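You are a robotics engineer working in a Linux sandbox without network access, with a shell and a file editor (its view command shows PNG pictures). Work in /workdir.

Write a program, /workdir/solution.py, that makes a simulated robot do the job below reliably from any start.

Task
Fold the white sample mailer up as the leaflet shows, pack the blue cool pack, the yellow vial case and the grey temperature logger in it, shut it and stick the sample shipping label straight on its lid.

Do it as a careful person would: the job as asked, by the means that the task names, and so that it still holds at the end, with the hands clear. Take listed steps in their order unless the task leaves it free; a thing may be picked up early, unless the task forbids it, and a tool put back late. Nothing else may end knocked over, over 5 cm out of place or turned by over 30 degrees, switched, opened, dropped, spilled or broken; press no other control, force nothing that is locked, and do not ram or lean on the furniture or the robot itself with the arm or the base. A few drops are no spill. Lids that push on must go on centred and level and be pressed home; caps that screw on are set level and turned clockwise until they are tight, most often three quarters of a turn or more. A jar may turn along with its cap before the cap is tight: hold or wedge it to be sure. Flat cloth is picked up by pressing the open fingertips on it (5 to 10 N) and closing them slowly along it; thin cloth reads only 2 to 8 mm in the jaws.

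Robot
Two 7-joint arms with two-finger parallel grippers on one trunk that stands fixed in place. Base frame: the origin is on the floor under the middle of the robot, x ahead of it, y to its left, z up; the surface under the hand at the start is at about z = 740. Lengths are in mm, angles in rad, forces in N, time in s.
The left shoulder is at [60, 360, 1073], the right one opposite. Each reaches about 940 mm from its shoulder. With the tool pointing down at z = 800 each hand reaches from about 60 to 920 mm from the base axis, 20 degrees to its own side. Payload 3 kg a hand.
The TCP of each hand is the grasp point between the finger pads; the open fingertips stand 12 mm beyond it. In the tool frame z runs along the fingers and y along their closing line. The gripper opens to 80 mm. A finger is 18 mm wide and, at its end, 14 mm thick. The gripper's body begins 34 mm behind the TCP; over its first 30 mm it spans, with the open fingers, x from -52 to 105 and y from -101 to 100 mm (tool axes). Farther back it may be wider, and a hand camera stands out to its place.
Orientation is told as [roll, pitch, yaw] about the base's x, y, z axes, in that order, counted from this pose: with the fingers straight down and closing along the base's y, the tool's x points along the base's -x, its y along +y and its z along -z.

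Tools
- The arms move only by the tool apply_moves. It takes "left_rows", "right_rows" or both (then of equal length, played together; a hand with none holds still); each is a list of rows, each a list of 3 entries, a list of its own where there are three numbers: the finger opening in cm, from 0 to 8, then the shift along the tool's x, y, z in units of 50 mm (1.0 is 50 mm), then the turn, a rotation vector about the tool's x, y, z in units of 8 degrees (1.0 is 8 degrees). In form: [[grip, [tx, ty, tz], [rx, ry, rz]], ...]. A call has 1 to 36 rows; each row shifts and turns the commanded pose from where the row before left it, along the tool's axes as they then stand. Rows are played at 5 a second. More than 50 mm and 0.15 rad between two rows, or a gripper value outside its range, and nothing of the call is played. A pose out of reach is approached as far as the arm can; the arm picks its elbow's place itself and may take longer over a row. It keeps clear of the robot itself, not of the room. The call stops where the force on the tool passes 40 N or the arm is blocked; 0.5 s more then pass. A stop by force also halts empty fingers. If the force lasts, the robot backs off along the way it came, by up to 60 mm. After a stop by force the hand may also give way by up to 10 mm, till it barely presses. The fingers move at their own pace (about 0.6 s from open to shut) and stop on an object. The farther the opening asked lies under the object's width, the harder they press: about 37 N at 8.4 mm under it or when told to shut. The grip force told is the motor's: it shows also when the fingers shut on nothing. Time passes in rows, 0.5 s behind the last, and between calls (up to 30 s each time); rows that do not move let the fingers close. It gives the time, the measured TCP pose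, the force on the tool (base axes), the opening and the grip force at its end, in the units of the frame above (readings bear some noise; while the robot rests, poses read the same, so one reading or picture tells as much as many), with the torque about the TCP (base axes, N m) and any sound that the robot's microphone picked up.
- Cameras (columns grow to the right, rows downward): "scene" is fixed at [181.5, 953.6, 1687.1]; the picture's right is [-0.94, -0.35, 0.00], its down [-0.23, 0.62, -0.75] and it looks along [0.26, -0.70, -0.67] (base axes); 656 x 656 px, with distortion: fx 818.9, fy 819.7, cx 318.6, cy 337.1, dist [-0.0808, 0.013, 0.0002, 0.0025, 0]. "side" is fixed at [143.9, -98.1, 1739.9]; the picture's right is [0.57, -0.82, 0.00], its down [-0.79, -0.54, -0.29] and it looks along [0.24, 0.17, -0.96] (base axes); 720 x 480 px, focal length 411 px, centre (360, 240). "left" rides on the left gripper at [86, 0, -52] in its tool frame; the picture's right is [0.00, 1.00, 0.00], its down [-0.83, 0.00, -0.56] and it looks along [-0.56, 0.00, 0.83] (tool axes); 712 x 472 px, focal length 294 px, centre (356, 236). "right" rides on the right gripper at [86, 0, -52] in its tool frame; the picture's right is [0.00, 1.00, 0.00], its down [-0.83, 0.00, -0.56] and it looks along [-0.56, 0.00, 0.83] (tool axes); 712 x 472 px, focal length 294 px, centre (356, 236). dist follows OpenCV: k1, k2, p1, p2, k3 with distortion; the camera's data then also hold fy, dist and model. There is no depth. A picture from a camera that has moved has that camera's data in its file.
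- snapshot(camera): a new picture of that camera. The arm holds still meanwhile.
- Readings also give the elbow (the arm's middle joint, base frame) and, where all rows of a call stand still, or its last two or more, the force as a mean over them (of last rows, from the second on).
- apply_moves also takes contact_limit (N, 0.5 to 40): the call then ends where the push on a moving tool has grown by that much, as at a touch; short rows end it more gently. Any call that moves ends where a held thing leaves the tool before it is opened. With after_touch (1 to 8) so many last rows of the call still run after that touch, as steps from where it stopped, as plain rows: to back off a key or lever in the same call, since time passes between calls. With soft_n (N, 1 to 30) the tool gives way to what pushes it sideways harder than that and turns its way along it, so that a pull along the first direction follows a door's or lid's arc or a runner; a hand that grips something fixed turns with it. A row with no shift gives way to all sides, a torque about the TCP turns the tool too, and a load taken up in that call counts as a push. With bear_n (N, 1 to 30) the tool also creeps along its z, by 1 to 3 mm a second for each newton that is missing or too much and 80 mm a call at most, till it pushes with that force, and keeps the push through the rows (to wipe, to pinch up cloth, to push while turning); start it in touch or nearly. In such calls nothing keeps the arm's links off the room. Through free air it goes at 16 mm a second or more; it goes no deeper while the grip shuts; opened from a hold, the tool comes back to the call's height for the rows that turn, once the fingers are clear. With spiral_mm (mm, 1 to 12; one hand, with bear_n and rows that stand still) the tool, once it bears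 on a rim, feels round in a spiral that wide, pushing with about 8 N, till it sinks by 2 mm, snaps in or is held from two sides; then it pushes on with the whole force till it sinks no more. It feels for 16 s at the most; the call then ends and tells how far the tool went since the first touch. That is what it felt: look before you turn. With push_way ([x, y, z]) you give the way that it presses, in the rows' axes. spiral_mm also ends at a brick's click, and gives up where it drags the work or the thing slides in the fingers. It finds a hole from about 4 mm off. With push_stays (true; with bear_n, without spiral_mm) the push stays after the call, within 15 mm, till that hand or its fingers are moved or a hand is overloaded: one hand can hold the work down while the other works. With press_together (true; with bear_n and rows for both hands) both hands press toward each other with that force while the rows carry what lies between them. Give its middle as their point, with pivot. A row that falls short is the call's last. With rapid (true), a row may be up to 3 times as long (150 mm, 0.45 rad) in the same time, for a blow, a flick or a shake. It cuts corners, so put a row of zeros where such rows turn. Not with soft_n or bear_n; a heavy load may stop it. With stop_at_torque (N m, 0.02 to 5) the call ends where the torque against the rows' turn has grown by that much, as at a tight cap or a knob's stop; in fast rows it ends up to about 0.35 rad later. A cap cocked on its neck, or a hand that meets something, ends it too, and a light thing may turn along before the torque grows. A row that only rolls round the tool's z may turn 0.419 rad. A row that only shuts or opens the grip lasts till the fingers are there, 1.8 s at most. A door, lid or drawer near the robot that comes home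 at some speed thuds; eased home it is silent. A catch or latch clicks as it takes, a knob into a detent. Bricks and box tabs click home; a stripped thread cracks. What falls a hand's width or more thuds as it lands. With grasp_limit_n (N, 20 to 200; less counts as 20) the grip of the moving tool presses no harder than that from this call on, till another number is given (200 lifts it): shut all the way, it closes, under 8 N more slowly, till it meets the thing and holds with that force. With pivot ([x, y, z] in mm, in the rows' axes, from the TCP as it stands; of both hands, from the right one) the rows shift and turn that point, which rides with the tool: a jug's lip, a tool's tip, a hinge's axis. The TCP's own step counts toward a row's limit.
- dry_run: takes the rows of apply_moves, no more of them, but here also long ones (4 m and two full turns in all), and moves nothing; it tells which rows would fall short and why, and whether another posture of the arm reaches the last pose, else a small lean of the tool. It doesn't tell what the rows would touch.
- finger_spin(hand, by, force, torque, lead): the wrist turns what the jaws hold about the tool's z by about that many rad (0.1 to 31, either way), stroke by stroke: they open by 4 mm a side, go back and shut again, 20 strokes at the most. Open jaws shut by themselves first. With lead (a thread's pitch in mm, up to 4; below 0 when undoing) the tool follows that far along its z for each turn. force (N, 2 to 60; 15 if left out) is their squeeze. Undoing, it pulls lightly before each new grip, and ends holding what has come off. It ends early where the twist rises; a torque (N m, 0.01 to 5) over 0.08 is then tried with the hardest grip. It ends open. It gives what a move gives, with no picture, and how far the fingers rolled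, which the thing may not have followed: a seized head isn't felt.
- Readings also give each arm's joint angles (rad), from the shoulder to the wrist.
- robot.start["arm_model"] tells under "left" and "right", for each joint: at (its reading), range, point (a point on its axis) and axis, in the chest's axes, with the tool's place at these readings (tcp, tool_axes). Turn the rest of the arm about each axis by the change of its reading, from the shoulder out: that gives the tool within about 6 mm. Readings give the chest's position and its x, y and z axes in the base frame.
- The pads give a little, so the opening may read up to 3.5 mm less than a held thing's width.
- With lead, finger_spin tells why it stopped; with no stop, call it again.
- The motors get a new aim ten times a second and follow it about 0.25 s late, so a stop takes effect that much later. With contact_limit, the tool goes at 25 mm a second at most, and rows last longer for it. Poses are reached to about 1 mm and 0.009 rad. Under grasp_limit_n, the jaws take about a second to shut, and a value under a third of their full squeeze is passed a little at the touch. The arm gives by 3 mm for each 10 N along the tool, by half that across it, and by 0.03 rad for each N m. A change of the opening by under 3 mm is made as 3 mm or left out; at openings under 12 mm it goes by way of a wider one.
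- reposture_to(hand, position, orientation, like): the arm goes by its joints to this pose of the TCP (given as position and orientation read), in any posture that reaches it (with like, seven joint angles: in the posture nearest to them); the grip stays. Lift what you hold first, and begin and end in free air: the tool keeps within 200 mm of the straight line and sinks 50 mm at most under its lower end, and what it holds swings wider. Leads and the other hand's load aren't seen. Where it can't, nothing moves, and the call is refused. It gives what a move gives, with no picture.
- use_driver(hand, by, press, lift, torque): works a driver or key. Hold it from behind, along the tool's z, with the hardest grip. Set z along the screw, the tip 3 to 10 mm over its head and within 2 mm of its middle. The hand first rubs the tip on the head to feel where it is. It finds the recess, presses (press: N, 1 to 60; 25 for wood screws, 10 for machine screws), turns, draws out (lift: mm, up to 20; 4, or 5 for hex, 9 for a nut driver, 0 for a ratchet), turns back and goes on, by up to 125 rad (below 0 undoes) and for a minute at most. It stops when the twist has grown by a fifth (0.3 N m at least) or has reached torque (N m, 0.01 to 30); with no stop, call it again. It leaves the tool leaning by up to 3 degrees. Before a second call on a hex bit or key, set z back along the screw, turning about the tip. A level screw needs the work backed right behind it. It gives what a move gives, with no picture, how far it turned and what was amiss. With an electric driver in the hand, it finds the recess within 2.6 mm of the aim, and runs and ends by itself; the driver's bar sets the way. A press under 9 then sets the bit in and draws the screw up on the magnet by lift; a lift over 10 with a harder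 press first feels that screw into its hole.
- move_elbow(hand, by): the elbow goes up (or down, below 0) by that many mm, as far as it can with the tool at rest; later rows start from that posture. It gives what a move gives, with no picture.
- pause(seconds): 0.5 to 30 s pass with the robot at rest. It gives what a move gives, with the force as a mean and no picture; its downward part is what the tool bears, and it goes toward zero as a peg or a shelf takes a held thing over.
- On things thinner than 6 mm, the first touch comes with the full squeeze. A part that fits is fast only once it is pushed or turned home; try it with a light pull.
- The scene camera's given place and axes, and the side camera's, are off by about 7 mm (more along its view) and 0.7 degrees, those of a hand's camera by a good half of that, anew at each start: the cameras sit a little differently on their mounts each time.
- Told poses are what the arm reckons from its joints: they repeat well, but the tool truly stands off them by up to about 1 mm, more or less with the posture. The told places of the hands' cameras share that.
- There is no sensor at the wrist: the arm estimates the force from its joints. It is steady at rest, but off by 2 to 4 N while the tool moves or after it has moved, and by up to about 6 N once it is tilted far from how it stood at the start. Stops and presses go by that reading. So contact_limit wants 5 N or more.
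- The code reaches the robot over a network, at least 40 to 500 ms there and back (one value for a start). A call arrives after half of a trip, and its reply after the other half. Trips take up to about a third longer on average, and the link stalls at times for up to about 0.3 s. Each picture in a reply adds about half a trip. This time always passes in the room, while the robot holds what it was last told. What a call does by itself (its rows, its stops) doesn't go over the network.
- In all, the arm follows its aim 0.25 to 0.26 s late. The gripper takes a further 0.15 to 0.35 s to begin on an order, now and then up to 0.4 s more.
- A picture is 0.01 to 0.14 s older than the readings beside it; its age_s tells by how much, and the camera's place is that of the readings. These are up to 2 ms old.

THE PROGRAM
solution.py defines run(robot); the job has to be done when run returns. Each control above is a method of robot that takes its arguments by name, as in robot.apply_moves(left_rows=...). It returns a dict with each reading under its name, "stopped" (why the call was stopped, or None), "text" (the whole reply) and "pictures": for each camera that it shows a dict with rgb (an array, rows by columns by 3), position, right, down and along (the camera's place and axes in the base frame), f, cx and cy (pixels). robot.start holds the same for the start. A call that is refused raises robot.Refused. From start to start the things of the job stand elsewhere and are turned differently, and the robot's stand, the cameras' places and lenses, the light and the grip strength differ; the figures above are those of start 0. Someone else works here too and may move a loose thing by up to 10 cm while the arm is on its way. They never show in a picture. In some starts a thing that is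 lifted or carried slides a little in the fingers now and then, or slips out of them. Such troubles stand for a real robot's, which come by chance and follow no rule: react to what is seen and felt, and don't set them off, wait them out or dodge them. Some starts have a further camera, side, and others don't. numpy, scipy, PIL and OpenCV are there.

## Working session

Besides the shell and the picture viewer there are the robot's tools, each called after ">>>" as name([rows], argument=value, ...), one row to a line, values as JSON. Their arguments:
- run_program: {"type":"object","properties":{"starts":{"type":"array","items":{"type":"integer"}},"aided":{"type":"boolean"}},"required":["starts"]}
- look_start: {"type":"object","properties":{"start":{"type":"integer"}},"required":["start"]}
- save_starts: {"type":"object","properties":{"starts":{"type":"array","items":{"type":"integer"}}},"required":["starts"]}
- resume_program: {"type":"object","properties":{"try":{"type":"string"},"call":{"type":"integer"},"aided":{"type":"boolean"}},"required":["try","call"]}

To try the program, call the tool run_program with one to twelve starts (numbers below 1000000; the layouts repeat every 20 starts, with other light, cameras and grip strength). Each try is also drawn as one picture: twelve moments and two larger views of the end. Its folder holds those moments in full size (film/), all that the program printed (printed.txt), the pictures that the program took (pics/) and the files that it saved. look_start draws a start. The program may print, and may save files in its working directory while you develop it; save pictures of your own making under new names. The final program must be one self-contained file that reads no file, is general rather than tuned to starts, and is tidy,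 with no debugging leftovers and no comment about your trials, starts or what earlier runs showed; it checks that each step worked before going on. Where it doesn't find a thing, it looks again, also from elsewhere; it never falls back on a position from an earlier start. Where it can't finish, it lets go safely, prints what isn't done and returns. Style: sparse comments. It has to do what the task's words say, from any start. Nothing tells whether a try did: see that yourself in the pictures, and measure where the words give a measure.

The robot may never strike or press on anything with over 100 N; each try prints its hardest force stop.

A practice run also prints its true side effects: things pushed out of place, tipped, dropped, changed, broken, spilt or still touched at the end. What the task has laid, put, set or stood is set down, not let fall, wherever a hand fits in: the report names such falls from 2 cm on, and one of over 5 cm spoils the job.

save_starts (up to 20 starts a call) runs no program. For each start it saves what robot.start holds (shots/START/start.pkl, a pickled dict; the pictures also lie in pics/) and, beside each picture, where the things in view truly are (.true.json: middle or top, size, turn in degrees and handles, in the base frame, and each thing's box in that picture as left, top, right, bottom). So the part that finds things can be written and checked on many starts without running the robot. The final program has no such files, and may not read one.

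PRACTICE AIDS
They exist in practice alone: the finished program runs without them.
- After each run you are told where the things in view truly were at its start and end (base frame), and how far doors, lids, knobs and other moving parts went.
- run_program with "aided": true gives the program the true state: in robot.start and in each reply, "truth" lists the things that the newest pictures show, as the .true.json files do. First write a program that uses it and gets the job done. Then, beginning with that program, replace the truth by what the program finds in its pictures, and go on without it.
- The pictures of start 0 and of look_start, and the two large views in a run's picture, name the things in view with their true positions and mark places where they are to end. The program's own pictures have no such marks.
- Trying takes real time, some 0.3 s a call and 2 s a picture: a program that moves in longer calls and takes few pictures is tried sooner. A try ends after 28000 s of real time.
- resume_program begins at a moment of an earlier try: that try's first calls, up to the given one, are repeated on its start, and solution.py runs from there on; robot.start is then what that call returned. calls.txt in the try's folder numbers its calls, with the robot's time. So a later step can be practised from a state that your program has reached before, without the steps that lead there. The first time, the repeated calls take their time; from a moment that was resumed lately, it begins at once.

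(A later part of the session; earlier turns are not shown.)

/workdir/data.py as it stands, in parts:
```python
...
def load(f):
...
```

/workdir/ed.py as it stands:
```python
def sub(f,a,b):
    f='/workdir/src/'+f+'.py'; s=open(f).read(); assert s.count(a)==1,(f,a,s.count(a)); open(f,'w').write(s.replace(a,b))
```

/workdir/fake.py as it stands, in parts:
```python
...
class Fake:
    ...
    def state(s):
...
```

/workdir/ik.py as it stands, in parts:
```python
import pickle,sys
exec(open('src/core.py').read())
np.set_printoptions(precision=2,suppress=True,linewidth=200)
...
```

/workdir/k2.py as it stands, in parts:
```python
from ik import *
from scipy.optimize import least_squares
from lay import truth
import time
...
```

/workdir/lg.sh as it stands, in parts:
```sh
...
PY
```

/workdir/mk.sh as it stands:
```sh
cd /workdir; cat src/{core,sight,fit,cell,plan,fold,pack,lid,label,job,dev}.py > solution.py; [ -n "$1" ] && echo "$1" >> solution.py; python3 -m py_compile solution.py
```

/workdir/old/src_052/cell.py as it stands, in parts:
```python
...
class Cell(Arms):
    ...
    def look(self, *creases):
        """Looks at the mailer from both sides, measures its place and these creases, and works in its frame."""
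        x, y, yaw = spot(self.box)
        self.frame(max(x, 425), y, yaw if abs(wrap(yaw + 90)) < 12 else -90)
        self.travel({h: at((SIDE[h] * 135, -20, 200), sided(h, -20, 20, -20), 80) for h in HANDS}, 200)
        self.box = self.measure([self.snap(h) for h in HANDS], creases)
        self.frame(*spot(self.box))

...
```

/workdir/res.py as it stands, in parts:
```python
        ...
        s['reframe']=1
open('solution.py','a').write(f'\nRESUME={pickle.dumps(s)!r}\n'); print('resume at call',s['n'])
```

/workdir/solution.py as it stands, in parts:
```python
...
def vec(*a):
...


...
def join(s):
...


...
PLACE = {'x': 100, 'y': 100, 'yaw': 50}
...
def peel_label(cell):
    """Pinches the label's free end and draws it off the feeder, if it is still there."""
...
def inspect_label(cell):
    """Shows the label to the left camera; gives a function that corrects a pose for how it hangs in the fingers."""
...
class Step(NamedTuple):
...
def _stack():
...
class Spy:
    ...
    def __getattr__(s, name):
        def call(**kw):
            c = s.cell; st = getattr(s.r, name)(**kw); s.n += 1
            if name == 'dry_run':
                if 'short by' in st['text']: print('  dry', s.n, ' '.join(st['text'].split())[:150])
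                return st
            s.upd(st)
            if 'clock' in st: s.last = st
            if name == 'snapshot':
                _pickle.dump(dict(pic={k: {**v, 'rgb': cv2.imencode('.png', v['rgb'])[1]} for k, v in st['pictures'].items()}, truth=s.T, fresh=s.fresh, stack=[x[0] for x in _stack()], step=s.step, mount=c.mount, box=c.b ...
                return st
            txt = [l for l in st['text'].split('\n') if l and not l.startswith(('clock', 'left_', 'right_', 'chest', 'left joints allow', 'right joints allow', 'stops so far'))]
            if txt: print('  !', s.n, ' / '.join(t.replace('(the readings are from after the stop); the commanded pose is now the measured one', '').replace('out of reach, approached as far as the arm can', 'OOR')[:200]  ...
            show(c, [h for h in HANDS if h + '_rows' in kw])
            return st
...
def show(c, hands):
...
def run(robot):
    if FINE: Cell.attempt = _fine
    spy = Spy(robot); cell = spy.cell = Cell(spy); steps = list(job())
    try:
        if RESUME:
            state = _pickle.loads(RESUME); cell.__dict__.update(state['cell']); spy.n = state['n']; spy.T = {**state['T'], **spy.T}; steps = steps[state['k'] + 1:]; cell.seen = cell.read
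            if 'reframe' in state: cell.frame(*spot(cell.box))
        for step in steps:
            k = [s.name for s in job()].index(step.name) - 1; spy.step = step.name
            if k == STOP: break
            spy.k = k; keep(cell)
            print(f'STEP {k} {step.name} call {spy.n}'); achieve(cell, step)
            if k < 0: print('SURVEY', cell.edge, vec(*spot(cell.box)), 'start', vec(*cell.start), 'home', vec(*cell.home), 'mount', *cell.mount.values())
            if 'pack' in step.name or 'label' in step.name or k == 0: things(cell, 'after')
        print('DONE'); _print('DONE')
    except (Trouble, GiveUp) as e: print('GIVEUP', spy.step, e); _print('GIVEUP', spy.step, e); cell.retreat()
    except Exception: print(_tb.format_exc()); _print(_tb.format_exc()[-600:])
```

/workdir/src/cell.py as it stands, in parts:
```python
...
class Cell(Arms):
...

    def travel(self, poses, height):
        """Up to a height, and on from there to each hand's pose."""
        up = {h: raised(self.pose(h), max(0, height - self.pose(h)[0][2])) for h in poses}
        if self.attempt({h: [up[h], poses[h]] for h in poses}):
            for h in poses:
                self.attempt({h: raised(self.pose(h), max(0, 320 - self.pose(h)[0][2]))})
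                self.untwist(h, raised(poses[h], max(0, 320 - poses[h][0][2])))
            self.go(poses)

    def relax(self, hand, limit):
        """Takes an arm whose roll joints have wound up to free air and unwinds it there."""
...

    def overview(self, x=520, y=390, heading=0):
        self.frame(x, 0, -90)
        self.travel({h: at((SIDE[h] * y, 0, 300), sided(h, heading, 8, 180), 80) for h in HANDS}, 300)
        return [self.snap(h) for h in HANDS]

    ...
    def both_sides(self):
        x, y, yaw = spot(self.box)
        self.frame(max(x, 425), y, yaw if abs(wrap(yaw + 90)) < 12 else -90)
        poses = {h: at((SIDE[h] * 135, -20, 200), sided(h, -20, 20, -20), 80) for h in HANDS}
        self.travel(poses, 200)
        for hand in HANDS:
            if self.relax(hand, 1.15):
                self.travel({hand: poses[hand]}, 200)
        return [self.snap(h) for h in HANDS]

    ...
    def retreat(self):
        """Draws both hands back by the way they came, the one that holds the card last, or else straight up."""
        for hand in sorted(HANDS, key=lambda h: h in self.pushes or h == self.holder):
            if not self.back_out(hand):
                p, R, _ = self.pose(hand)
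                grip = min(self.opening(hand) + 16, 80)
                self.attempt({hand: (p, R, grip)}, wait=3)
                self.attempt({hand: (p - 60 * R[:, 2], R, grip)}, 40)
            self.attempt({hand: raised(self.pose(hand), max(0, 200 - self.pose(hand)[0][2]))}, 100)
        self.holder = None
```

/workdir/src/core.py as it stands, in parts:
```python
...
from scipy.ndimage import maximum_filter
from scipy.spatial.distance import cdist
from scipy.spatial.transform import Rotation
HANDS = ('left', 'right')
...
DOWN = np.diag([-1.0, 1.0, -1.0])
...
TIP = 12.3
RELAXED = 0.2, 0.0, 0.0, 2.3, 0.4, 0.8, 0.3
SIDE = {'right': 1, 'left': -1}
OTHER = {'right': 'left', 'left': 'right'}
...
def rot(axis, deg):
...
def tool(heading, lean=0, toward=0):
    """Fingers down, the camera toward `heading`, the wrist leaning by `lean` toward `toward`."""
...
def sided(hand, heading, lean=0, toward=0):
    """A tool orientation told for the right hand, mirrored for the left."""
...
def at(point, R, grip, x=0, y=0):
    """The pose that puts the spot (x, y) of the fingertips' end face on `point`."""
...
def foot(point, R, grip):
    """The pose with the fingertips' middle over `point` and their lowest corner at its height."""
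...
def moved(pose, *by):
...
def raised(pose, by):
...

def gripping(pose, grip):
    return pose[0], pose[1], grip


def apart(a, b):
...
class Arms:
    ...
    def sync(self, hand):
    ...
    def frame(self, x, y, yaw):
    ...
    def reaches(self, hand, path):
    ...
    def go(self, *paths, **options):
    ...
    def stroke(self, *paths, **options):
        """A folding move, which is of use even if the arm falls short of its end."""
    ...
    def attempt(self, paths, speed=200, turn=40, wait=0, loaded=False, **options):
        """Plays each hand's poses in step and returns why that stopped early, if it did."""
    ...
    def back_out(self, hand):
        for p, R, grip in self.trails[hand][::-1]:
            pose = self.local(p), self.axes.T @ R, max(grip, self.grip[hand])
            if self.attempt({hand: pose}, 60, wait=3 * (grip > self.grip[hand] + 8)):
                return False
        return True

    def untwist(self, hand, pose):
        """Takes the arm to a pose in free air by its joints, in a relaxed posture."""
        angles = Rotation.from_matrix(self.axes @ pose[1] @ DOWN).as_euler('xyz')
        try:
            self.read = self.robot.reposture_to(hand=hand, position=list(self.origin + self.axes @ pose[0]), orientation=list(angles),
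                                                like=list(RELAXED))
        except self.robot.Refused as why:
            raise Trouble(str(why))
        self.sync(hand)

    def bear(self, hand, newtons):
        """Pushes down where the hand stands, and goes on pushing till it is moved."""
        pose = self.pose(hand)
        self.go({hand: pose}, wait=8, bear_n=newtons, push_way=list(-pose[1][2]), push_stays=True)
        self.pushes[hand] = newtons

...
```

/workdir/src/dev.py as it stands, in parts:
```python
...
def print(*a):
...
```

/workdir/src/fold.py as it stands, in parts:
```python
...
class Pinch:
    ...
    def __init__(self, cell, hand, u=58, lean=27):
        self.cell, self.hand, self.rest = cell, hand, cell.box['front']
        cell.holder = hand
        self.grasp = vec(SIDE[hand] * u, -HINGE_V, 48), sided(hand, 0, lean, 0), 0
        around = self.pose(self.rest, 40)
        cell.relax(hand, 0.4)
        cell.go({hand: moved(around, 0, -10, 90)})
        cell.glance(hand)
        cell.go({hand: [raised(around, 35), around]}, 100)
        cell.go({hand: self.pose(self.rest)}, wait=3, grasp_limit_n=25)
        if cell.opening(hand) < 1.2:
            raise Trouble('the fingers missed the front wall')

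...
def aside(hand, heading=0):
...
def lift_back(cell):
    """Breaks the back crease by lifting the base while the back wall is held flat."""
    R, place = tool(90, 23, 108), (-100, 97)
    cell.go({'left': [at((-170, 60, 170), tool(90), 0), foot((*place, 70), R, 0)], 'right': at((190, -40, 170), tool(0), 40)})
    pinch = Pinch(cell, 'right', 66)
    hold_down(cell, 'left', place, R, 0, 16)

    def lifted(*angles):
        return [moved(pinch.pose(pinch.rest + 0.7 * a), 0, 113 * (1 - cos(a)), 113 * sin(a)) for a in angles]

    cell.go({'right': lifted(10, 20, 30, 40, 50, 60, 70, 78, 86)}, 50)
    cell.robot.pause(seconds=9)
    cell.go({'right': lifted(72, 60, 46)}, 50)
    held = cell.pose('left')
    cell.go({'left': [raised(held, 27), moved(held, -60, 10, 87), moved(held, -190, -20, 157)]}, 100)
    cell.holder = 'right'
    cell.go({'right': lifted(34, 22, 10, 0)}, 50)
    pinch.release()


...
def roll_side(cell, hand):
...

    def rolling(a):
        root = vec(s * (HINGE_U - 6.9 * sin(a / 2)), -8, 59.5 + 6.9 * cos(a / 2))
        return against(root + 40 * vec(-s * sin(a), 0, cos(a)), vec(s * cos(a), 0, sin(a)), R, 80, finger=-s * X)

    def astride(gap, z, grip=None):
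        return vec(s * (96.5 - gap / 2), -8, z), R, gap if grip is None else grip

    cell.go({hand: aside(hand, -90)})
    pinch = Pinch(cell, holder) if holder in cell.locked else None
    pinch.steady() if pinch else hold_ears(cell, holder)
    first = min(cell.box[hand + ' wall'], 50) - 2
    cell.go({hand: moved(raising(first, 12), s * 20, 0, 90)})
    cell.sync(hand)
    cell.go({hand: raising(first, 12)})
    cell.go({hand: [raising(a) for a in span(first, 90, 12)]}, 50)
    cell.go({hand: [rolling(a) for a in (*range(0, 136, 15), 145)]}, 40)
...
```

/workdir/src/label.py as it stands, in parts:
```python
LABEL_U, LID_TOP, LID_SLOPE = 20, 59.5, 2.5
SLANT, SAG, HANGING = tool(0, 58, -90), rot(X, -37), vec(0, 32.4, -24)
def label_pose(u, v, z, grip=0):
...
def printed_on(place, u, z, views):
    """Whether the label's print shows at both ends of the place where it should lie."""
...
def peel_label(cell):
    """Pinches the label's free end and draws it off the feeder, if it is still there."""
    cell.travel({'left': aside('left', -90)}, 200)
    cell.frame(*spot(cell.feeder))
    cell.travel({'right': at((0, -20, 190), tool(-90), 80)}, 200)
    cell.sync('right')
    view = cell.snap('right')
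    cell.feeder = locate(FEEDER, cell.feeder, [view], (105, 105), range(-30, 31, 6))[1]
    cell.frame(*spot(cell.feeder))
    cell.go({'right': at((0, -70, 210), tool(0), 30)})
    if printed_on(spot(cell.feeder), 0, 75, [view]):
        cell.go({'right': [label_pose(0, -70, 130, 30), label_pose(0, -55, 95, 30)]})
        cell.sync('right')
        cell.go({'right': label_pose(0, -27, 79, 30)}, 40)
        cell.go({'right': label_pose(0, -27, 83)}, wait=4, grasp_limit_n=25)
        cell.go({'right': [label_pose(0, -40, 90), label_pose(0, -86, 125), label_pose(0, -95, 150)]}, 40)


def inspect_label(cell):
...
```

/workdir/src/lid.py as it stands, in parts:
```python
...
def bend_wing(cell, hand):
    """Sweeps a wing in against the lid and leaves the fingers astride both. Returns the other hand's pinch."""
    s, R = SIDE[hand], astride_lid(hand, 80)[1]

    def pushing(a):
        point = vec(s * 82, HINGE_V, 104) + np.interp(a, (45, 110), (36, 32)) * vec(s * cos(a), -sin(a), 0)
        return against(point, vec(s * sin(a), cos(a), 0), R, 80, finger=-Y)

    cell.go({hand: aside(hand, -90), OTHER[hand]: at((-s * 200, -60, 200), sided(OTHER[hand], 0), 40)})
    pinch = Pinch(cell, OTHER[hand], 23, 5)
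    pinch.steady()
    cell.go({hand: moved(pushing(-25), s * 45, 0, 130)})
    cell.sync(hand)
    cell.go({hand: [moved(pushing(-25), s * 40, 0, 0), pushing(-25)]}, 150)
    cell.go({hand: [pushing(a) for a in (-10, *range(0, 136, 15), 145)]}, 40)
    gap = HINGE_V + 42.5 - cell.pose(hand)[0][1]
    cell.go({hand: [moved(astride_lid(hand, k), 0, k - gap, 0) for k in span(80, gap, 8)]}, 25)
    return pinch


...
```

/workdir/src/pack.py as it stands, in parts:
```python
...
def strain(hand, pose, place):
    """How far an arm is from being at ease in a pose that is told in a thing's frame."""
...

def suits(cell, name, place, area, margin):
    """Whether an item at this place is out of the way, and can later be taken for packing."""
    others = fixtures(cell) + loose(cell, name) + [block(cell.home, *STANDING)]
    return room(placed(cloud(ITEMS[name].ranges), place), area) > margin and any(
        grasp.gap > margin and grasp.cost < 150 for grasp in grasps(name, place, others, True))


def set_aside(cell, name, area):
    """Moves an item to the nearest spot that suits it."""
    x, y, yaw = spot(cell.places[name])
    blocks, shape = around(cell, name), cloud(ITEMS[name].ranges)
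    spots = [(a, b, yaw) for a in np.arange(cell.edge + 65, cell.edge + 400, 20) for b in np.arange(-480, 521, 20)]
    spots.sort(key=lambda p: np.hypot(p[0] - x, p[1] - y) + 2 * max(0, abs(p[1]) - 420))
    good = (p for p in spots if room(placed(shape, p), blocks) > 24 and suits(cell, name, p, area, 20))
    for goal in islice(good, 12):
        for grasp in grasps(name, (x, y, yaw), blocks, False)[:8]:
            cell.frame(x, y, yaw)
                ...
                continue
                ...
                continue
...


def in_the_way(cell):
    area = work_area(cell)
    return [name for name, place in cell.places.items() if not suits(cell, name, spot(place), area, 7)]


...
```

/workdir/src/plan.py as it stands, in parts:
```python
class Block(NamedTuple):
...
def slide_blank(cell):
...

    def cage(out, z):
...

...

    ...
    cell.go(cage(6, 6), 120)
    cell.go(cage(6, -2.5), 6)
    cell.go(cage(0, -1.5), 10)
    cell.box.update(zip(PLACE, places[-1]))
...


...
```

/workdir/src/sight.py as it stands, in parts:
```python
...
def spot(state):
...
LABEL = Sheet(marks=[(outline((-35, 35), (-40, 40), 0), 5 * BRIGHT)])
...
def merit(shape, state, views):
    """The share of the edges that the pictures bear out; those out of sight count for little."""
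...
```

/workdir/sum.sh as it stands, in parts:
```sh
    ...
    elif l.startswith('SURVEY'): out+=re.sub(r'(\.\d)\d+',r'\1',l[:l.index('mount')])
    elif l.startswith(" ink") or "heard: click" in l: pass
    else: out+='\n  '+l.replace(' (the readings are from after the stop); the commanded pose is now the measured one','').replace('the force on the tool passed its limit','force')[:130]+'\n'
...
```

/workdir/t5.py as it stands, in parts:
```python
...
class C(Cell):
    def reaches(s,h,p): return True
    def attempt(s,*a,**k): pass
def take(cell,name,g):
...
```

```bash
cd /workdir; cp -r src old/src_076; python3 - <<'E'
from ed import sub
import re
s=open('src/core.py').read()
a=s.index("    def untwist(self"); b=s.index("    def bear(self")
s=s[:a]+'''    def wound(self, hand):
        shoulder, _, upper, _, fore, bend, _ = self.read[hand + '_joint angles']
        return abs(shoulder) > 1.5 or max(abs(upper), abs(fore)) > 1.25 or bend < -0.1

    def postures(self, hand, pose):
        """Joint angles for a pose, those with the elbow up and the joints far from their ends first."""
        model, found = self.robot.start['arm_model'][hand], []
        p, R = self.origin + self.axes @ pose[0] - self.read['chest position'], self.axes @ pose[1]
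        low, high = np.transpose(model['range'])

        def error(q):
            Q, t = np.eye(3), np.zeros(3)
            for axis, point, angle in zip(model['axis'], model['point'], q - model['at']):
                point, turn = Q @ point + t, rot(Q @ axis, np.degrees(angle))
                Q, t = turn @ Q, turn @ (t - point) + point
            return np.r_[(Q @ model['tcp'] + t - p) / 10, 10 * (Q @ np.transpose(model['tool_axes']) - R).ravel(),
                         0.3 * q[2], 2 * np.maximum(0, 0.55 - np.minimum(q - low, high - q))]

        seeds = [(0.5, 0.2, 0, 2.4, fore, 0.5, roll) for fore in (-2, 0, 2) for roll in (-2.5, 0.5)]
        for fit in sorted((least_squares(error, seed, bounds=(low, high), max_nfev=30) for seed in seeds), key=lambda fit: fit.cost):
            if np.abs(fit.fun[:12]).max() < 0.5 and all(np.abs(fit.x - q).max() > 0.8 for q in found):
                found.append(fit.x)
        return found

    def fly(self, hand, *path):
        """Goes by the joints to free air above a path's first pose, in a posture that suits the path, and sinks to it."""
        above = lifted(path[0], FREE_AIR)
        self.attempt({hand: lifted(self.pose(hand), FREE_AIR)})
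        for like in self.postures(hand, path[-1])[:3]:
            try:
                self.read = self.robot.reposture_to(hand=hand, position=list(self.origin + self.axes @ above[0]), like=list(like),
                                                    orientation=list(Rotation.from_matrix(self.axes @ above[1] @ DOWN).as_euler('xyz')))
            except self.robot.Refused:
                continue
            self.sync(hand)
            self.trails[hand].clear()
            if self.reaches(hand, path):
                break
        self.go({hand: [above, path[0]]})

'''+s[b:]
s=s.replace("RELAXED = 0.2, 0.0, 0.0, 2.3, 0.4, 0.8, 0.3\n","FREE_AIR = 280\n")
s=s.replace("from scipy.spatial.distance","from scipy.optimize import least_squares\nfrom scipy.spatial.distance")
s=s.replace('''def gripping(pose''','''def lifted(pose, height):
    return raised(pose, max(0, height - pose[0][2]))


def gripping(pose''')
open('src/core.py','w').write(s)
sub('core',"""            if self.attempt({hand: pose}, 60, wait=3 * (grip > self.grip[hand] + 8)):
                return False
        return True
""","""            self.stroke({hand: pose}, 60, wait=3 * (grip > self.grip[hand] + 8))
""")
s=open('src/cell.py').read()
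a=s.index("    def travel(self"); b=s.index("    def overview(self")
s=s[:a]+'''    def travel(self, poses, height):
        """Up to a height and on to each hand's pose; an arm that is or gets wound up goes there by its joints."""
        straight = {h: [lifted(self.pose(h), height), poses[h]] for h in poses if not self.wound(h)}
        if straight:
            self.attempt(straight)
        for hand, pose in poses.items():
            if self.wound(hand) or apart(self.pose(hand), pose) > 12:
                self.fly(hand, pose)

'''+s[b:]
open('src/cell.py','w').write(s)
sub('cell',"""        poses = {h: at((SIDE[h] * 135, -20, 200), sided(h, -20, 20, -20), 80) for h in HANDS}
        self.travel(poses, 200)
        for hand in HANDS:
            if self.relax(hand, 1.15):
                self.travel({hand: poses[hand]}, 200)
""","""        self.travel({h: at((SIDE[h] * 135, -20, 200), sided(h, -20, 20, -20), 80) for h in HANDS}, 200)
""")
sub('cell',"""            if not self.back_out(hand):
""","""            try:
                self.back_out(hand)
            except Trouble:
""")
sub('cell',"raised(self.pose(hand), max(0, 200 - self.pose(hand)[0][2]))","lifted(self.pose(hand), 200)")
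sub('fold',"""        cell.relax(hand, 0.4)
        cell.go({hand: moved(around, 0, -10, 90)})
""","""        cell.fly(hand, moved(around, 0, -10, 90), around)
""")
sub('fold',"""    cell.go({'left': [at((-170, 60, 170), tool(90), 0), foot((*place, 70), R, 0)], 'right': at((190, -40, 170), tool(0), 40)})
""","""    cell.go({'left': [at((-170, 60, 170), tool(90), 0), foot((*place, 70), R, 0)]})
""")
sub('fold',"def lifted(*angles)","def swung(*angles)")
s=open('src/fold.py').read().replace("'right': lifted(","'right': swung("); open('src/fold.py','w').write(s)
sub('lid',"cell.go({hand: aside(hand, -90), OTHER[hand]: at((-s * 200, -60, 200), sided(OTHER[hand], 0), 40)})","cell.go({hand: aside(hand, -90)})")
s=open('src/plan.py').read().replace("cage(0, -1.5)","cage(0, -0.6)").replace("cage(6, -2.5)","cage(6, -2)"); open('src/plan.py','w').write(s)
sub('pack',"""def suits(cell, name, place, area, margin):""","""def suits(cell, name, place, area, margin, ease):""")
sub('pack',"grasp.gap > margin and grasp.cost < 150 for","grasp.gap > margin and strain(grasp.hand, grasp.pose, place) < ease for")
sub('pack',"suits(cell, name, p, area, 20)","suits(cell, name, p, area, 20, 40)")
sub('pack',"suits(cell, name, spot(place), area, 7)","suits(cell, name, spot(place), area, 7, 80)")
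sub('label',"""    cell.go({'right': at((0, -70, 210), tool(0), 30)})
    if printed_on(spot(cell.feeder), 0, 75, [view]):
        cell.go({'right': [label_pose(0, -70, 130, 30), label_pose(0, -55, 95, 30)]})
        cell.sync('right')
        cell.go({'right': label_pose(0, -27, 79, 30)}, 40)
        cell.go({'right': label_pose(0, -27, 83)}, wait=4, grasp_limit_n=25)
        cell.go({'right': [label_pose(0, -40, 90), label_pose(0, -86, 125), label_pose(0, -95, 150)]}, 40)
""","""    if printed_on(spot(cell.feeder), 0, 75, [view]):
        near, off = label_pose(0, -55, 95, 30), [label_pose(0, *p) for p in ((-40, 90), (-86, 125), (-90, 150))]
        cell.fly('right', near, *off[:2])
        cell.sync('right')
        cell.go({'right': label_pose(0, -27, 79, 30)}, 40)
        cell.go({'right': label_pose(0, -27, 83)}, wait=4, grasp_limit_n=25)
        cell.stroke({'right': off}, 40)
""")
E
python3 - <<'E'
import pickle
S=pickle.load(open('/workdir/shots/3/start.pkl','rb')); print([k for k in S]); print(S['chest position'] if 'chest position' in S else None); print({k:type(v) for k,v in S['arm_model']['left'].items()})
E
grep -n "least_squares\|^import\|^from" src/*.py | head -20
```

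```text
['stopped', 'text', 'clock', 'left_position', 'left_orientation', 'left_force', 'left_torque', 'left_opening', 'left_gripper_force', 'left_joint angles', 'left_elbow', 'right_position', 'right_orientation', 'right_force', 'right_torque', 'right_opening', 'right_gripper_force', 'right_joint angles', 'right_elbow', 'chest position', 'chest axes', 'pictures', 'arm_model']
[-0.1, -0.0, 1073.0]
{'at': <class 'list'>, 'range': <class 'list'>, 'point': <class 'list'>, 'axis': <class 'list'>, 'slides': <class 'list'>, 'tcp': <class 'list'>, 'tool_axes': <class 'list'>}
src/core.py:1:import re
src/core.py:2:from functools import partial
src/core.py:3:from itertools import count, islice
src/core.py:4:from typing import Callable, NamedTuple
src/core.py:6:import cv2
src/core.py:7:import numpy as np
src/core.py:8:from scipy.ndimage import maximum_filter
src/core.py:9:from scipy.optimize import least_squares
src/core.py:10:from scipy.spatial.distance import cdist
src/core.py:11:from scipy.spatial.transform import Rotation
src/core.py:282:        for fit in sorted((least_squares(error, seed, bounds=(low, high), max_nfev=30) for seed in seeds), key=lambda fit: fit.cost):
src/dev.py:4:import sys as _sys, time as _time, pickle as _pickle, traceback as _tb
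```

```bash
cd /workdir; python3 - <<'E'
from ed import sub
sub('core',"self.read['chest position']","self.robot.start['chest position']")
sub('dev',"            if 'reframe' in state","            spy.start = {**spy.start, **state['arm']}\n            if 'reframe' in state")
s=open('res.py').read()
s=s.replace("open('solution.py','a')","S0=pickle.load(open('shots/3/start.pkl','rb')); s['arm']={k:S0[k] for k in ('arm_model','chest position')}\nopen('solution.py','a')")
open('res.py','w').write(s)
sub('dev',"            show(c, [h for h in HANDS if h + '_rows' in kw])","""            if name == 'reposture_to': print('  fly', s.n, kw['hand'][0], ' '.join(f'{a:.1f}' for a in kw['like']), '->', ' '.join(f'{a:.1f}' for a in st[kw['hand'] + '_joint angles']), _stack()[1][0], _stack()[2][0]); return st
            show(c, [h for h in HANDS if h + '_rows' in kw])""")
sub('dev',"            c = s.cell; st = getattr(s.r, name)(**kw); s.n += 1\n","""            c = s.cell
            try: st = getattr(s.r, name)(**kw); s.n += 1
            except s.Refused as e: print('  refused', s.n, name, str(e)[:150], _stack()[1][0], _stack()[2][0]); s.n += 1; raise
""")
s=open('sum.sh').read().replace('l.startswith(" ink")','l.startswith((" ink"," fly"))'); open('sum.sh','w').write(s)
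E
cat > x1.py <<'E'
def job():
    def act(cell):
        cell.robot.step='label'
        try:
            peel_label(cell); print('Q',vec(*cell.read['right_joint angles']))
            cell.box.update(zip(PLACE,cell.home))
            inspect_label(cell); print('Q',vec(*cell.read['right_joint angles']))
        except Trouble as e: print('TROUBLE',e)
        raise SystemExit
    yield Step('surveying the bench', survey, lambda cell: cell.home is not None)
    yield Step('label', act, lambda cell: False)
E
bash mk.sh "$(cat x1.py)"; python3 t5.py "range(20)" | cut -c1-100 | grep -v "^[0-9]"
```

```text
Traceback (most recent call last):
  File "/workdir/t5.py", line 22, in <module>
    if in_the_way(c): clear_bench(c)
                      ~~~~~~~~~~~^^^
  File "<string>", line 1277, in clear_bench
  File "<string>", line 1256, in set_aside
  File "<string>", line 1224, in clear_of_box
  File "<string>", line 699, in travel
  File "<string>", line 264, in wound
KeyError: 'right_joint angles'
```

>>> run_program(starts=[12,5,14], aided=true)

```text
start 12: the program ran to its end; ended at 61 s after 24 calls; force stops 0; side effects: none; picture: runs/077_start12/film.png
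truly, at the start (base frame, mm): white sample mailer middle [388.0, -9.0, 741.0], turned -87.0 degrees; blue cool pack middle [393.0, 365.0, 748.0], turned -131.0 degrees; white sample mailer inside top [392.0, -9.0, 743.0], turned -87.0 degrees; yellow vial case middle [517.0, 300.0, 749.0], turned 43.0 degrees; grey temperature logger middle [356.0, -286.0, 748.0], turned -38.0 degrees; sample shipping label middle [507.0, -257.0, 815.0], turned -81.0 degrees; label feeder middle [549.0, -250.0, 777.0], turned -81.0 degrees; mailer leaflet middle [791.0, 142.0, 873.0], turned -92.0 degrees; white sample mailer right lid wing middle [563.0, -104.0, 741.0], turned to 0.0 degrees (shut 90.0, open 0.0); white sample mailer right back ear middle [478.0, -120.0, 741.0], turned to 0.0 degrees (shut 90.0, open 0.0); white sample mailer right inner wall middle [397.0, -195.0, 741.0], turned to 0.0 degrees (shut 90.0, open 0.0); white sample mailer right wall top middle [395.0, -164.0, 741.0], turned to 0.0 degrees (shut 90.0, open 0.0); white sample mailer right outer wall middle [394.0, -131.0, 741.0], turned to -0.0 degrees (shut 90.0, open 0.0); white sample mailer left lid wing middle [553.0, 102.0, 741.0], turned to 0.0 degrees (shut 90.0, open 0.0); white sample mailer lid middle [557.0, -1.0, 741.0], turned to -0.0 degrees (shut 90.0, open 0.0); white sample mailer left back ear middle [466.0, 110.0, 741.0], turned to 0.0 degrees (shut 90.0, open 0.0)
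truly, at the end (base frame, mm): white sample mailer middle [388.0, -9.0, 741.0], turned -87.0 degrees; blue cool pack middle [393.0, 365.0, 748.0], turned -131.0 degrees; white sample mailer inside top [392.0, -9.0, 743.0], turned -87.0 degrees; yellow vial case middle [517.0, 300.0, 749.0], turned 43.0 degrees; grey temperature logger middle [356.0, -286.0, 748.0], turned -38.0 degrees; sample shipping label middle [507.0, -257.0, 815.0], turned -81.0 degrees; label feeder middle [549.0, -250.0, 777.0], turned -81.0 degrees; white sample mailer right inner wall middle [397.0, -195.0, 741.0], turned to 0.0 degrees (shut 90.0, open 0.0); white sample mailer right wall top middle [395.0, -164.0, 741.0], turned to 0.0 degrees (shut 90.0, open 0.0); white sample mailer right outer wall middle [394.0, -131.0, 741.0], turned to -0.0 degrees (shut 90.0, open 0.0); white sample mailer right back ear middle [478.0, -120.0, 741.0], turned to 0.0 degrees (shut 90.0, open 0.0); white sample mailer right front ear middle [309.0, -128.0, 741.0], turned to -0.0 degrees (shut 90.0, open 0.0); white sample mailer left inner wall middle [379.0, 177.0, 741.0], turned to 0.0 degrees (shut 90.0, open 0.0); white sample mailer right lid wing middle [563.0, -104.0, 741.0], turned to 0.0 degrees (shut 90.0, open 0.0); white sample mailer left wall top middle [380.0, 146.0, 741.0], turned to 0.0 degrees (shut 90.0, open 0.0); white sample mailer left back ear middle [466.0, 110.0, 741.0], turned to 0.0 degrees (shut 90.0, open 0.0)
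truly, parts that move: white sample mailer right lid wing turns from 90 (shut) to 0 (open) degrees: 0 at the start, 0 to 0 on the way, 0 at the end; white sample mailer right back ear turns from 90 (shut) to 0 (open) degrees: 0 at the start, 0 to 0 on the way, 0 at the end; white sample mailer right inner wall turns from 90 (shut) to 0 (open) degrees: 0 at the start, 0 to 0 on the way, 0 at the end; white sample mailer right wall top turns from 90 (shut) to 0 (open) degrees: 0 at the start, 0 to 0 on the way, 0 at the end; white sample mailer right outer wall turns from 90 (shut) to 0 (open) degrees: -0 at the start, -0 to -0 on the way, -0 at the end; white sample mailer left lid wing turns from 90 (shut) to 0 (open) degrees: 0 at the start, 0 to 0 on the way, 0 at the end; white sample mailer lid turns from 90 (shut) to 0 (open) degrees: -0 at the start, -0 to -0 on the way, -0 at the end; white sample mailer left back ear turns from 90 (shut) to 0 (open) degrees: 0 at the start, 0 to 0 on the way, 0 at the end

start 5: the program ran to its end; ended at 68 s after 28 calls; force stops 0; side effects: wm label is still touched; picture: runs/077_start5/film.png
truly, at the start (base frame, mm): white sample mailer middle [409.0, -113.0, 741.0], turned -84.0 degrees; blue cool pack middle [373.0, 233.0, 748.0], turned -92.0 degrees; white sample mailer inside top [413.0, -113.0, 743.0], turned -84.0 degrees; yellow vial case middle [599.0, 146.0, 749.0], turned 143.0 degrees; grey temperature logger middle [414.0, -431.0, 748.0], turned 45.0 degrees; sample shipping label middle [504.0, -383.0, 815.0], turned -67.0 degrees; white sample mailer left back ear middle [480.0, 10.0, 741.0], turned to 0.0 degrees (shut 90.0, open 0.0); white sample mailer left lid wing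 middle [567.0, 8.0, 741.0], turned to 0.0 degrees (shut 90.0, open 0.0); white sample mailer left wall top middle [392.0, 41.0, 741.0], turned to 0.0 degrees (shut 90.0, open 0.0); white sample mailer left outer wall middle [395.0, 9.0, 741.0], turned to -0.0 degrees (shut 90.0, open 0.0); white sample mailer left inner wall middle [388.0, 72.0, 741.0], turned to 0.0 degrees (shut 90.0, open 0.0); white sample mailer back wall middle [494.0, -104.0, 741.0], turned to -0.0 degrees (shut 90.0, open 0.0); label feeder middle [544.0, -367.0, 777.0], turned -67.0 degrees; white sample mailer lid middle [577.0, -95.0, 741.0], turned to -0.0 degrees (shut 90.0, open 0.0); white sample mailer left front ear middle [313.0, -8.0, 741.0], turned to -0.0 degrees (shut 90.0, open 0.0); white sample mailer tuck flap middle [657.0, -86.0, 741.0], turned to -0.0 degrees (shut 90.0, open 0.0)
truly, at the end (base frame, mm): white sample mailer middle [409.0, -113.0, 741.0], turned -84.0 degrees; blue cool pack middle [373.0, 233.0, 748.0], turned -92.0 degrees; white sample mailer inside top [413.0, -113.0, 743.0], turned -84.0 degrees; yellow vial case middle [599.0, 146.0, 749.0], turned 143.0 degrees; grey temperature logger middle [414.0, -431.0, 748.0], turned 45.0 degrees; sample shipping label middle [482.0, -292.0, 866.0], turned -75.0 degrees; white sample mailer right inner wall middle [429.0, -299.0, 741.0], turned to 0.0 degrees (shut 90.0, open 0.0); white sample mailer right wall top middle [425.0, -267.0, 741.0], turned to 0.0 degrees (shut 90.0, open 0.0); label feeder middle [544.0, -367.0, 777.0], turned -67.0 degrees; white sample mailer right outer wall middle [422.0, -235.0, 741.0], turned to -0.0 degrees (shut 90.0, open 0.0); white sample mailer right back ear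 middle [505.0, -218.0, 741.0], turned to 0.0 degrees (shut 90.0, open 0.0); white sample mailer right front ear middle [337.0, -236.0, 741.0], turned to -0.0 degrees (shut 90.0, open 0.0); white sample mailer right lid wing middle [589.0, -197.0, 741.0], turned to 0.0 degrees (shut 90.0, open 0.0); white sample mailer back wall middle [494.0, -104.0, 741.0], turned to -0.0 degrees (shut 90.0, open 0.0); white sample mailer left back ear middle [480.0, 10.0, 741.0], turned to 0.0 degrees (shut 90.0, open 0.0); white sample mailer left inner wall middle [388.0, 72.0, 741.0], turned to 0.0 degrees (shut 90.0, open 0.0)
truly, parts that move: white sample mailer left back ear turns from 90 (shut) to 0 (open) degrees: 0 at the start, 0 to 0 on the way, 0 at the end; white sample mailer left lid wing turns from 90 (shut) to 0 (open) degrees: 0 at the start, 0 to 0 on the way, 0 at the end; white sample mailer left wall top turns from 90 (shut) to 0 (open) degrees: 0 at the start, 0 to 0 on the way, 0 at the end; white sample mailer left outer wall turns from 90 (shut) to 0 (open) degrees: -0 at the start, -0 to -0 on the way, -0 at the end; white sample mailer left inner wall turns from 90 (shut) to 0 (open) degrees: 0 at the start, 0 to 0 on the way, 0 at the end; white sample mailer back wall turns from 90 (shut) to 0 (open) degrees: -0 at the start, -0 to -0 on the way, -0 at the end; white sample mailer lid turns from 90 (shut) to 0 (open) degrees: -0 at the start, -0 to -0 on the way, -0 at the end; white sample mailer left front ear turns from 90 (shut) to 0 (open) degrees: -0 at the start, -0 to -0 on the way, -0 at the end

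start 14: the program ran to its end; ended at 60 s after 28 calls; force stops 0; side effects: wm label is still touched; picture: runs/077_start14/film.png
truly, at the start (base frame, mm): white sample mailer middle [459.0, -130.0, 741.0], turned -94.0 degrees; blue cool pack middle [487.0, 257.0, 748.0], turned 22.0 degrees; white sample mailer inside top [463.0, -130.0, 743.0], turned -94.0 degrees; yellow vial case middle [668.0, 120.0, 749.0], turned 42.0 degrees; grey temperature logger middle [394.0, -423.0, 748.0], turned 53.0 degrees; sample shipping label middle [602.0, -366.0, 815.0], turned -66.0 degrees; white sample mailer left inner wall middle [472.0, 57.0, 741.0], turned to 0.0 degrees (shut 90.0, open 0.0); white sample mailer left wall top middle [470.0, 25.0, 741.0], turned to 0.0 degrees (shut 90.0, open 0.0); white sample mailer left outer wall middle [467.0, -7.0, 741.0], turned to -0.0 degrees (shut 90.0, open 0.0); white sample mailer left back ear middle [551.0, -21.0, 741.0], turned to 0.0 degrees (shut 90.0, open 0.0); white sample mailer left front ear middle [383.0, -9.0, 741.0], turned to -0.0 degrees (shut 90.0, open 0.0); white sample mailer right inner wall middle [445.0, -316.0, 741.0], turned to 0.0 degrees (shut 90.0, open 0.0); white sample mailer left lid wing middle [636.0, -39.0, 741.0], turned to 0.0 degrees (shut 90.0, open 0.0); white sample mailer right wall top middle [447.0, -284.0, 741.0], turned to 0.0 degrees (shut 90.0, open 0.0); white sample mailer back wall middle [544.0, -136.0, 741.0], turned to -0.0 degrees (shut 90.0, open 0.0); white sample mailer right outer wall middle [450.0, -252.0, 741.0], turned to -0.0 degrees (shut 90.0, open 0.0)
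truly, at the end (base frame, mm): white sample mailer middle [459.0, -130.0, 741.0], turned -94.0 degrees; blue cool pack middle [487.0, 257.0, 748.0], turned 22.0 degrees; white sample mailer inside top [463.0, -130.0, 743.0], turned -94.0 degrees; yellow vial case middle [668.0, 120.0, 749.0], turned 42.0 degrees; grey temperature logger middle [394.0, -423.0, 748.0], turned 53.0 degrees; sample shipping label middle [534.0, -278.0, 867.0], turned -76.0 degrees; white sample mailer right back ear middle [534.0, -250.0, 741.0], turned to 0.0 degrees (shut 90.0, open 0.0); white sample mailer right wall top middle [447.0, -284.0, 741.0], turned to 0.0 degrees (shut 90.0, open 0.0); white sample mailer right outer wall middle [450.0, -252.0, 741.0], turned to -0.0 degrees (shut 90.0, open 0.0); white sample mailer right inner wall middle [445.0, -316.0, 741.0], turned to 0.0 degrees (shut 90.0, open 0.0); label feeder middle [641.0, -348.0, 777.0], turned -66.0 degrees; white sample mailer right lid wing middle [621.0, -245.0, 741.0], turned to 0.0 degrees (shut 90.0, open 0.0); white sample mailer right front ear middle [366.0, -238.0, 741.0], turned to -0.0 degrees (shut 90.0, open 0.0); white sample mailer back wall middle [544.0, -136.0, 741.0], turned to -0.0 degrees (shut 90.0, open 0.0); white sample mailer left inner wall middle [472.0, 57.0, 741.0], turned to 0.0 degrees (shut 90.0, open 0.0); white sample mailer lid middle [628.0, -142.0, 741.0], turned to -0.0 degrees (shut 90.0, open 0.0)
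truly, parts that move: white sample mailer left inner wall turns from 90 (shut) to 0 (open) degrees: 0 at the start, 0 to 0 on the way, 0 at the end; white sample mailer left wall top turns from 90 (shut) to 0 (open) degrees: 0 at the start, 0 to 0 on the way, 0 at the end; white sample mailer left outer wall turns from 90 (shut) to 0 (open) degrees: -0 at the start, -0 to -0 on the way, -0 at the end; white sample mailer left back ear turns from 90 (shut) to 0 (open) degrees: 0 at the start, 0 to 0 on the way, 0 at the end; white sample mailer left front ear turns from 90 (shut) to 0 (open) degrees: -0 at the start, -0 to -0 on the way, -0 at the end; white sample mailer right inner wall turns from 90 (shut) to 0 (open) degrees: 0 at the start, 0 to 0 on the way, 0 at the end; white sample mailer left lid wing turns from 90 (shut) to 0 (open) degrees: 0 at the start, 0 to 0 on the way, 0 at the end; white sample mailer right wall top turns from 90 (shut) to 0 (open) degrees: 0 at the start, 0 to 0 on the way, 0 at the end
```

```bash
cd /workdir; for d in 077_start12 077_start5 077_start14; do echo $d; ./lg.sh $d "18-60" "E" | sed 's/| box.*LAB/LAB/'| cut -c1-170; done
```

```text
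077_start12
[18 peel_label:1421] l[-280.2 -19.8 222.3] e[-0.2 0.2 -0] F[0 -2 0] g80 LAB[244.9 38.4 75] y9 t0 z[74 76]
[19 peel_label:1423] r[-0 -18.8 202] e[-0 1.2 -0.3] F[0 0 0] g80 LAB[2 -0 75] y-0 t0 z[74 76]
 ink 0.36
 ink 0.27
[21 fly:290] r[-1.9 -19.8 279.8] e[0.2 -0.6 -0.2] F[0 0 -1] g80 LAB[-0.1 -0.3 75] y-0 t0 z[74 76]
 fly 22 r 1.2 -0.3 -1.1 3 -2.9 0.7 1.2 -> 0.7 -0.6 -0.6 2.9 -2.5 0.3 0.6 peel_label act
 dry 23 right hand would fall short: row 2, 3, 4 (row 2: joint 5 at its end (1 is at the shoulder); short by 51 mm and 0 rad; no clear posture reaches the
 ! 24 right hand OOR: row 5 (row 5: joint 5 at its end (1 is at the shoulder); short by 16 mm and 0 rad)
[24 fly:301] Jr5:-0.00 r[-0.6 -65.6 153.2] e[-0.6 -0.2 51.7] F[3 1 0] g30 LAB[-0.1 -0.3 75] y-0 t0 z[74 76]
TROUBLE out of reach, approached as far as the arm can: row 5 (row 5: joint 5 at its end (1 is at the shoulder); short by 16 mm and 0 rad)
077_start5
[18 peel_label:1421] l[-280 -19.4 221.6] e[-0 0.6 -0.7] F[0 0 0] g80 LAB[273.7 28.8 75] y23 t0 z[74 76]
[19 peel_label:1423] r[0.9 -19.4 202.6] e[0.9 0.6 0.3] F[-1 0 0] g80 LAB[0.3 -0.8 75] y-0 t0 z[74 76]
 ink 0.40
 ink 0.32
[21 fly:290] r[1 -20.8 279.8] e[-0.2 -0.8 -0.2] F[0 1 -2] g80 LAB[0.6 -1.4 75] y-0 t0 z[74 76]
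 fly 22 r 1 -0.8 -1.6 2.8 2.4 0.2 1.1 -> 0.8 -0.8 -1 2.7 2.6 -0.1 1.3 peel_label act
[24 fly:301] r[-1.2 -65.8 102] e[-1.2 -0.4 0.5] F[-2 1 -1] g30 LAB[0.6 -1.4 75] y-0 t0 z[74 76]
[25 peel_label:1432] r[0.4 -37.6 84.5] e[0.4 -0.1 -1] F[0 1 0] g30 LAB[0.6 -1.4 75] y-0 t0 z[74 76]
[26 peel_label:1433] r[-0.2 -37.1 89.5] e[-0.2 0.3 -0] F[-1 4 0] g0 LAB[0.5 0.9 82] y-0 t0 z[75 90]
[27 stroke:204] r[0.5 -101.1 156.4] e[0.5 -0.7 -0.1] F[-1 1 -1] g0 LAB[1.2 -69 133] y-0 t37 z[110 157]
Q [0.9 -0.7 -1.4 2.9 2.3 0.3 1.4]
 ! 28 right hand OOR: row 7 (row 7: joint 5, 7 at its end (1 is at the shoulder); short by 9 mm and 0.017 rad)
[28 inspect_label:1441] l[-25.5 -59.5 231.4] e[-85.5 -69.5 -15.9] F[0 1 -1] g80 Jr5:-0.00 r[393.7 -104 150.3] e[233.7 -71.5 8.8] F[0 0 0] g0 LAB[387 -72.9 126] y15 t38 z[
TROUBLE out of reach, approached as far as the arm can: row 7 (row 7: joint 5, 7 at its end (1 is at the shoulder); short by 9 mm and 0.017 rad)
077_start14
[18 peel_label:1421] l[-280.8 -19.3 222.3] e[-0.8 0.7 -0] F[1 -1 1] g80 LAB[233.1 75.5 75] y24 t0 z[74 76]
[19 peel_label:1423] r[0.3 -20.4 202.3] e[0.3 -0.4 -0] F[1 1 0] g80 LAB[2.1 -1.5 75] y0 t0 z[74 76]
 ink 0.42
 ink 0.32
[21 fly:290] r[-0.5 -20.7 280.1] e[0.1 -0.2 0.1] F[-1 3 -1] g80 LAB[1.2 -1.7 75] y-0 t0 z[74 76]
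 fly 22 r -1.5 0.5 1.3 2.6 2.3 0.4 1.5 -> -1.9 0.7 1.8 2.4 2.6 -0.1 1.3 peel_label act
[24 fly:301] r[-0.6 -64.8 101.7] e[-0.6 0.6 0.2] F[1 1 -1] g30 LAB[1.2 -1.7 75] y-0 t0 z[74 76]
[25 peel_label:1432] r[0.3 -37.8 84.4] e[0.3 -0.4 -1.1] F[-1 -1 -2] g30 LAB[1.2 -1.7 75] y-0 t0 z[74 76]
[26 peel_label:1433] r[0.5 -37.7 89.5] e[0.5 -0.2 -0] F[0 -1 -2] g0 LAB[0.7 -0.3 83] y-0 t1 z[75 90]
[27 stroke:204] r[0.9 -100.8 156.2] e[0.9 -0.3 -0.3] F[2 0 -1] g0 LAB[1.6 -68.8 133] y-0 t37 z[110 157]
Q [-1.7 0.6 1.5 2.6 2.4 0.3 1.5]
 ! 28 right hand OOR: row 7 (row 7: joint 5, 7 at its end (1 is at the shoulder); short by 16 mm and 0.035 rad)
[28 inspect_label:1441] l[-26.1 -4.3 234.3] e[-86.1 -14.3 -13] F[0 -1 -2] g80 Jr5:0.00 r[330.6 -21 150.5] e[170.6 11.5 9] F[0 2 -1] g0 LAB[323 9.4 127] y14 t38 z[103 151]
TROUBLE out of reach, approached as far as the arm can: row 7 (row 7: joint 5, 7 at its end (1 is at the shoulder); short by 16 mm and 0.035 rad)
```

```bash
cd /workdir; python3 - <<'E'
from ed import sub
sub('label',"""        near, off = label_pose(0, -55, 95, 30), [label_pose(0, *p) for p in ((-40, 90), (-86, 125), (-90, 150))]
        cell.fly('right', near, *off[:2])
        cell.sync('right')
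        cell.go({'right': label_pose(0, -27, 79, 30)}, 40)
        cell.go({'right': label_pose(0, -27, 83)}, wait=4, grasp_limit_n=25)
        cell.stroke({'right': off}, 40)
""","""        cell.fly('right', peeling(-50, 105, 32), peeling(-27, 79), peeling(-55, 115))
        cell.sync('right')
        cell.go({'right': peeling(-26, 79, 32)}, 40)
        cell.go({'right': peeling(-27, 82)}, wait=4, grasp_limit_n=25)
        cell.stroke({'right': [peeling(-40, 90), peeling(-55, 115), peeling(-55, 160)]}, 40)
""")
sub('label','''    cell.travel({'left': aside('left', -90)}, 200)
    cell.frame(*spot(cell.feeder))
    cell.travel({'right': at((0, -20''','''    def peeling(v, z, grip=0):
        return at((0, v, z), tool(0, 44, -90), grip)

    cell.travel({'left': aside('left', -90)}, 200)
    cell.frame(*spot(cell.feeder))
    cell.travel({'right': at((0, -20''')
sub('label',"""    cell.go({'right': shown, 'left': at((60, 10, 235), tool(180), 80)}, 100)
""","""    cell.fly('right', shown, label_pose(LABEL_U, -25, 100))
    cell.go({'left': at((60, 10, 235), tool(180), 80)})
""")
sub('label',"    off, turn = SAG","    print('INSPECT', vec(*spot(best)), merit(LABEL, best, views))\n    off, turn = SAG")
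E
sed -i "s/    def attempt(s,\*a,\*\*k): pass/    def attempt(s,*a,**k): pass\n    def travel(s,*a,**k): pass/" t5.py
bash mk.sh "$(cat x1.py)"; python3 t5.py "range(20)" | cut -c1-100 | grep -v "^[0-9]"
```

```text
(no output)
```

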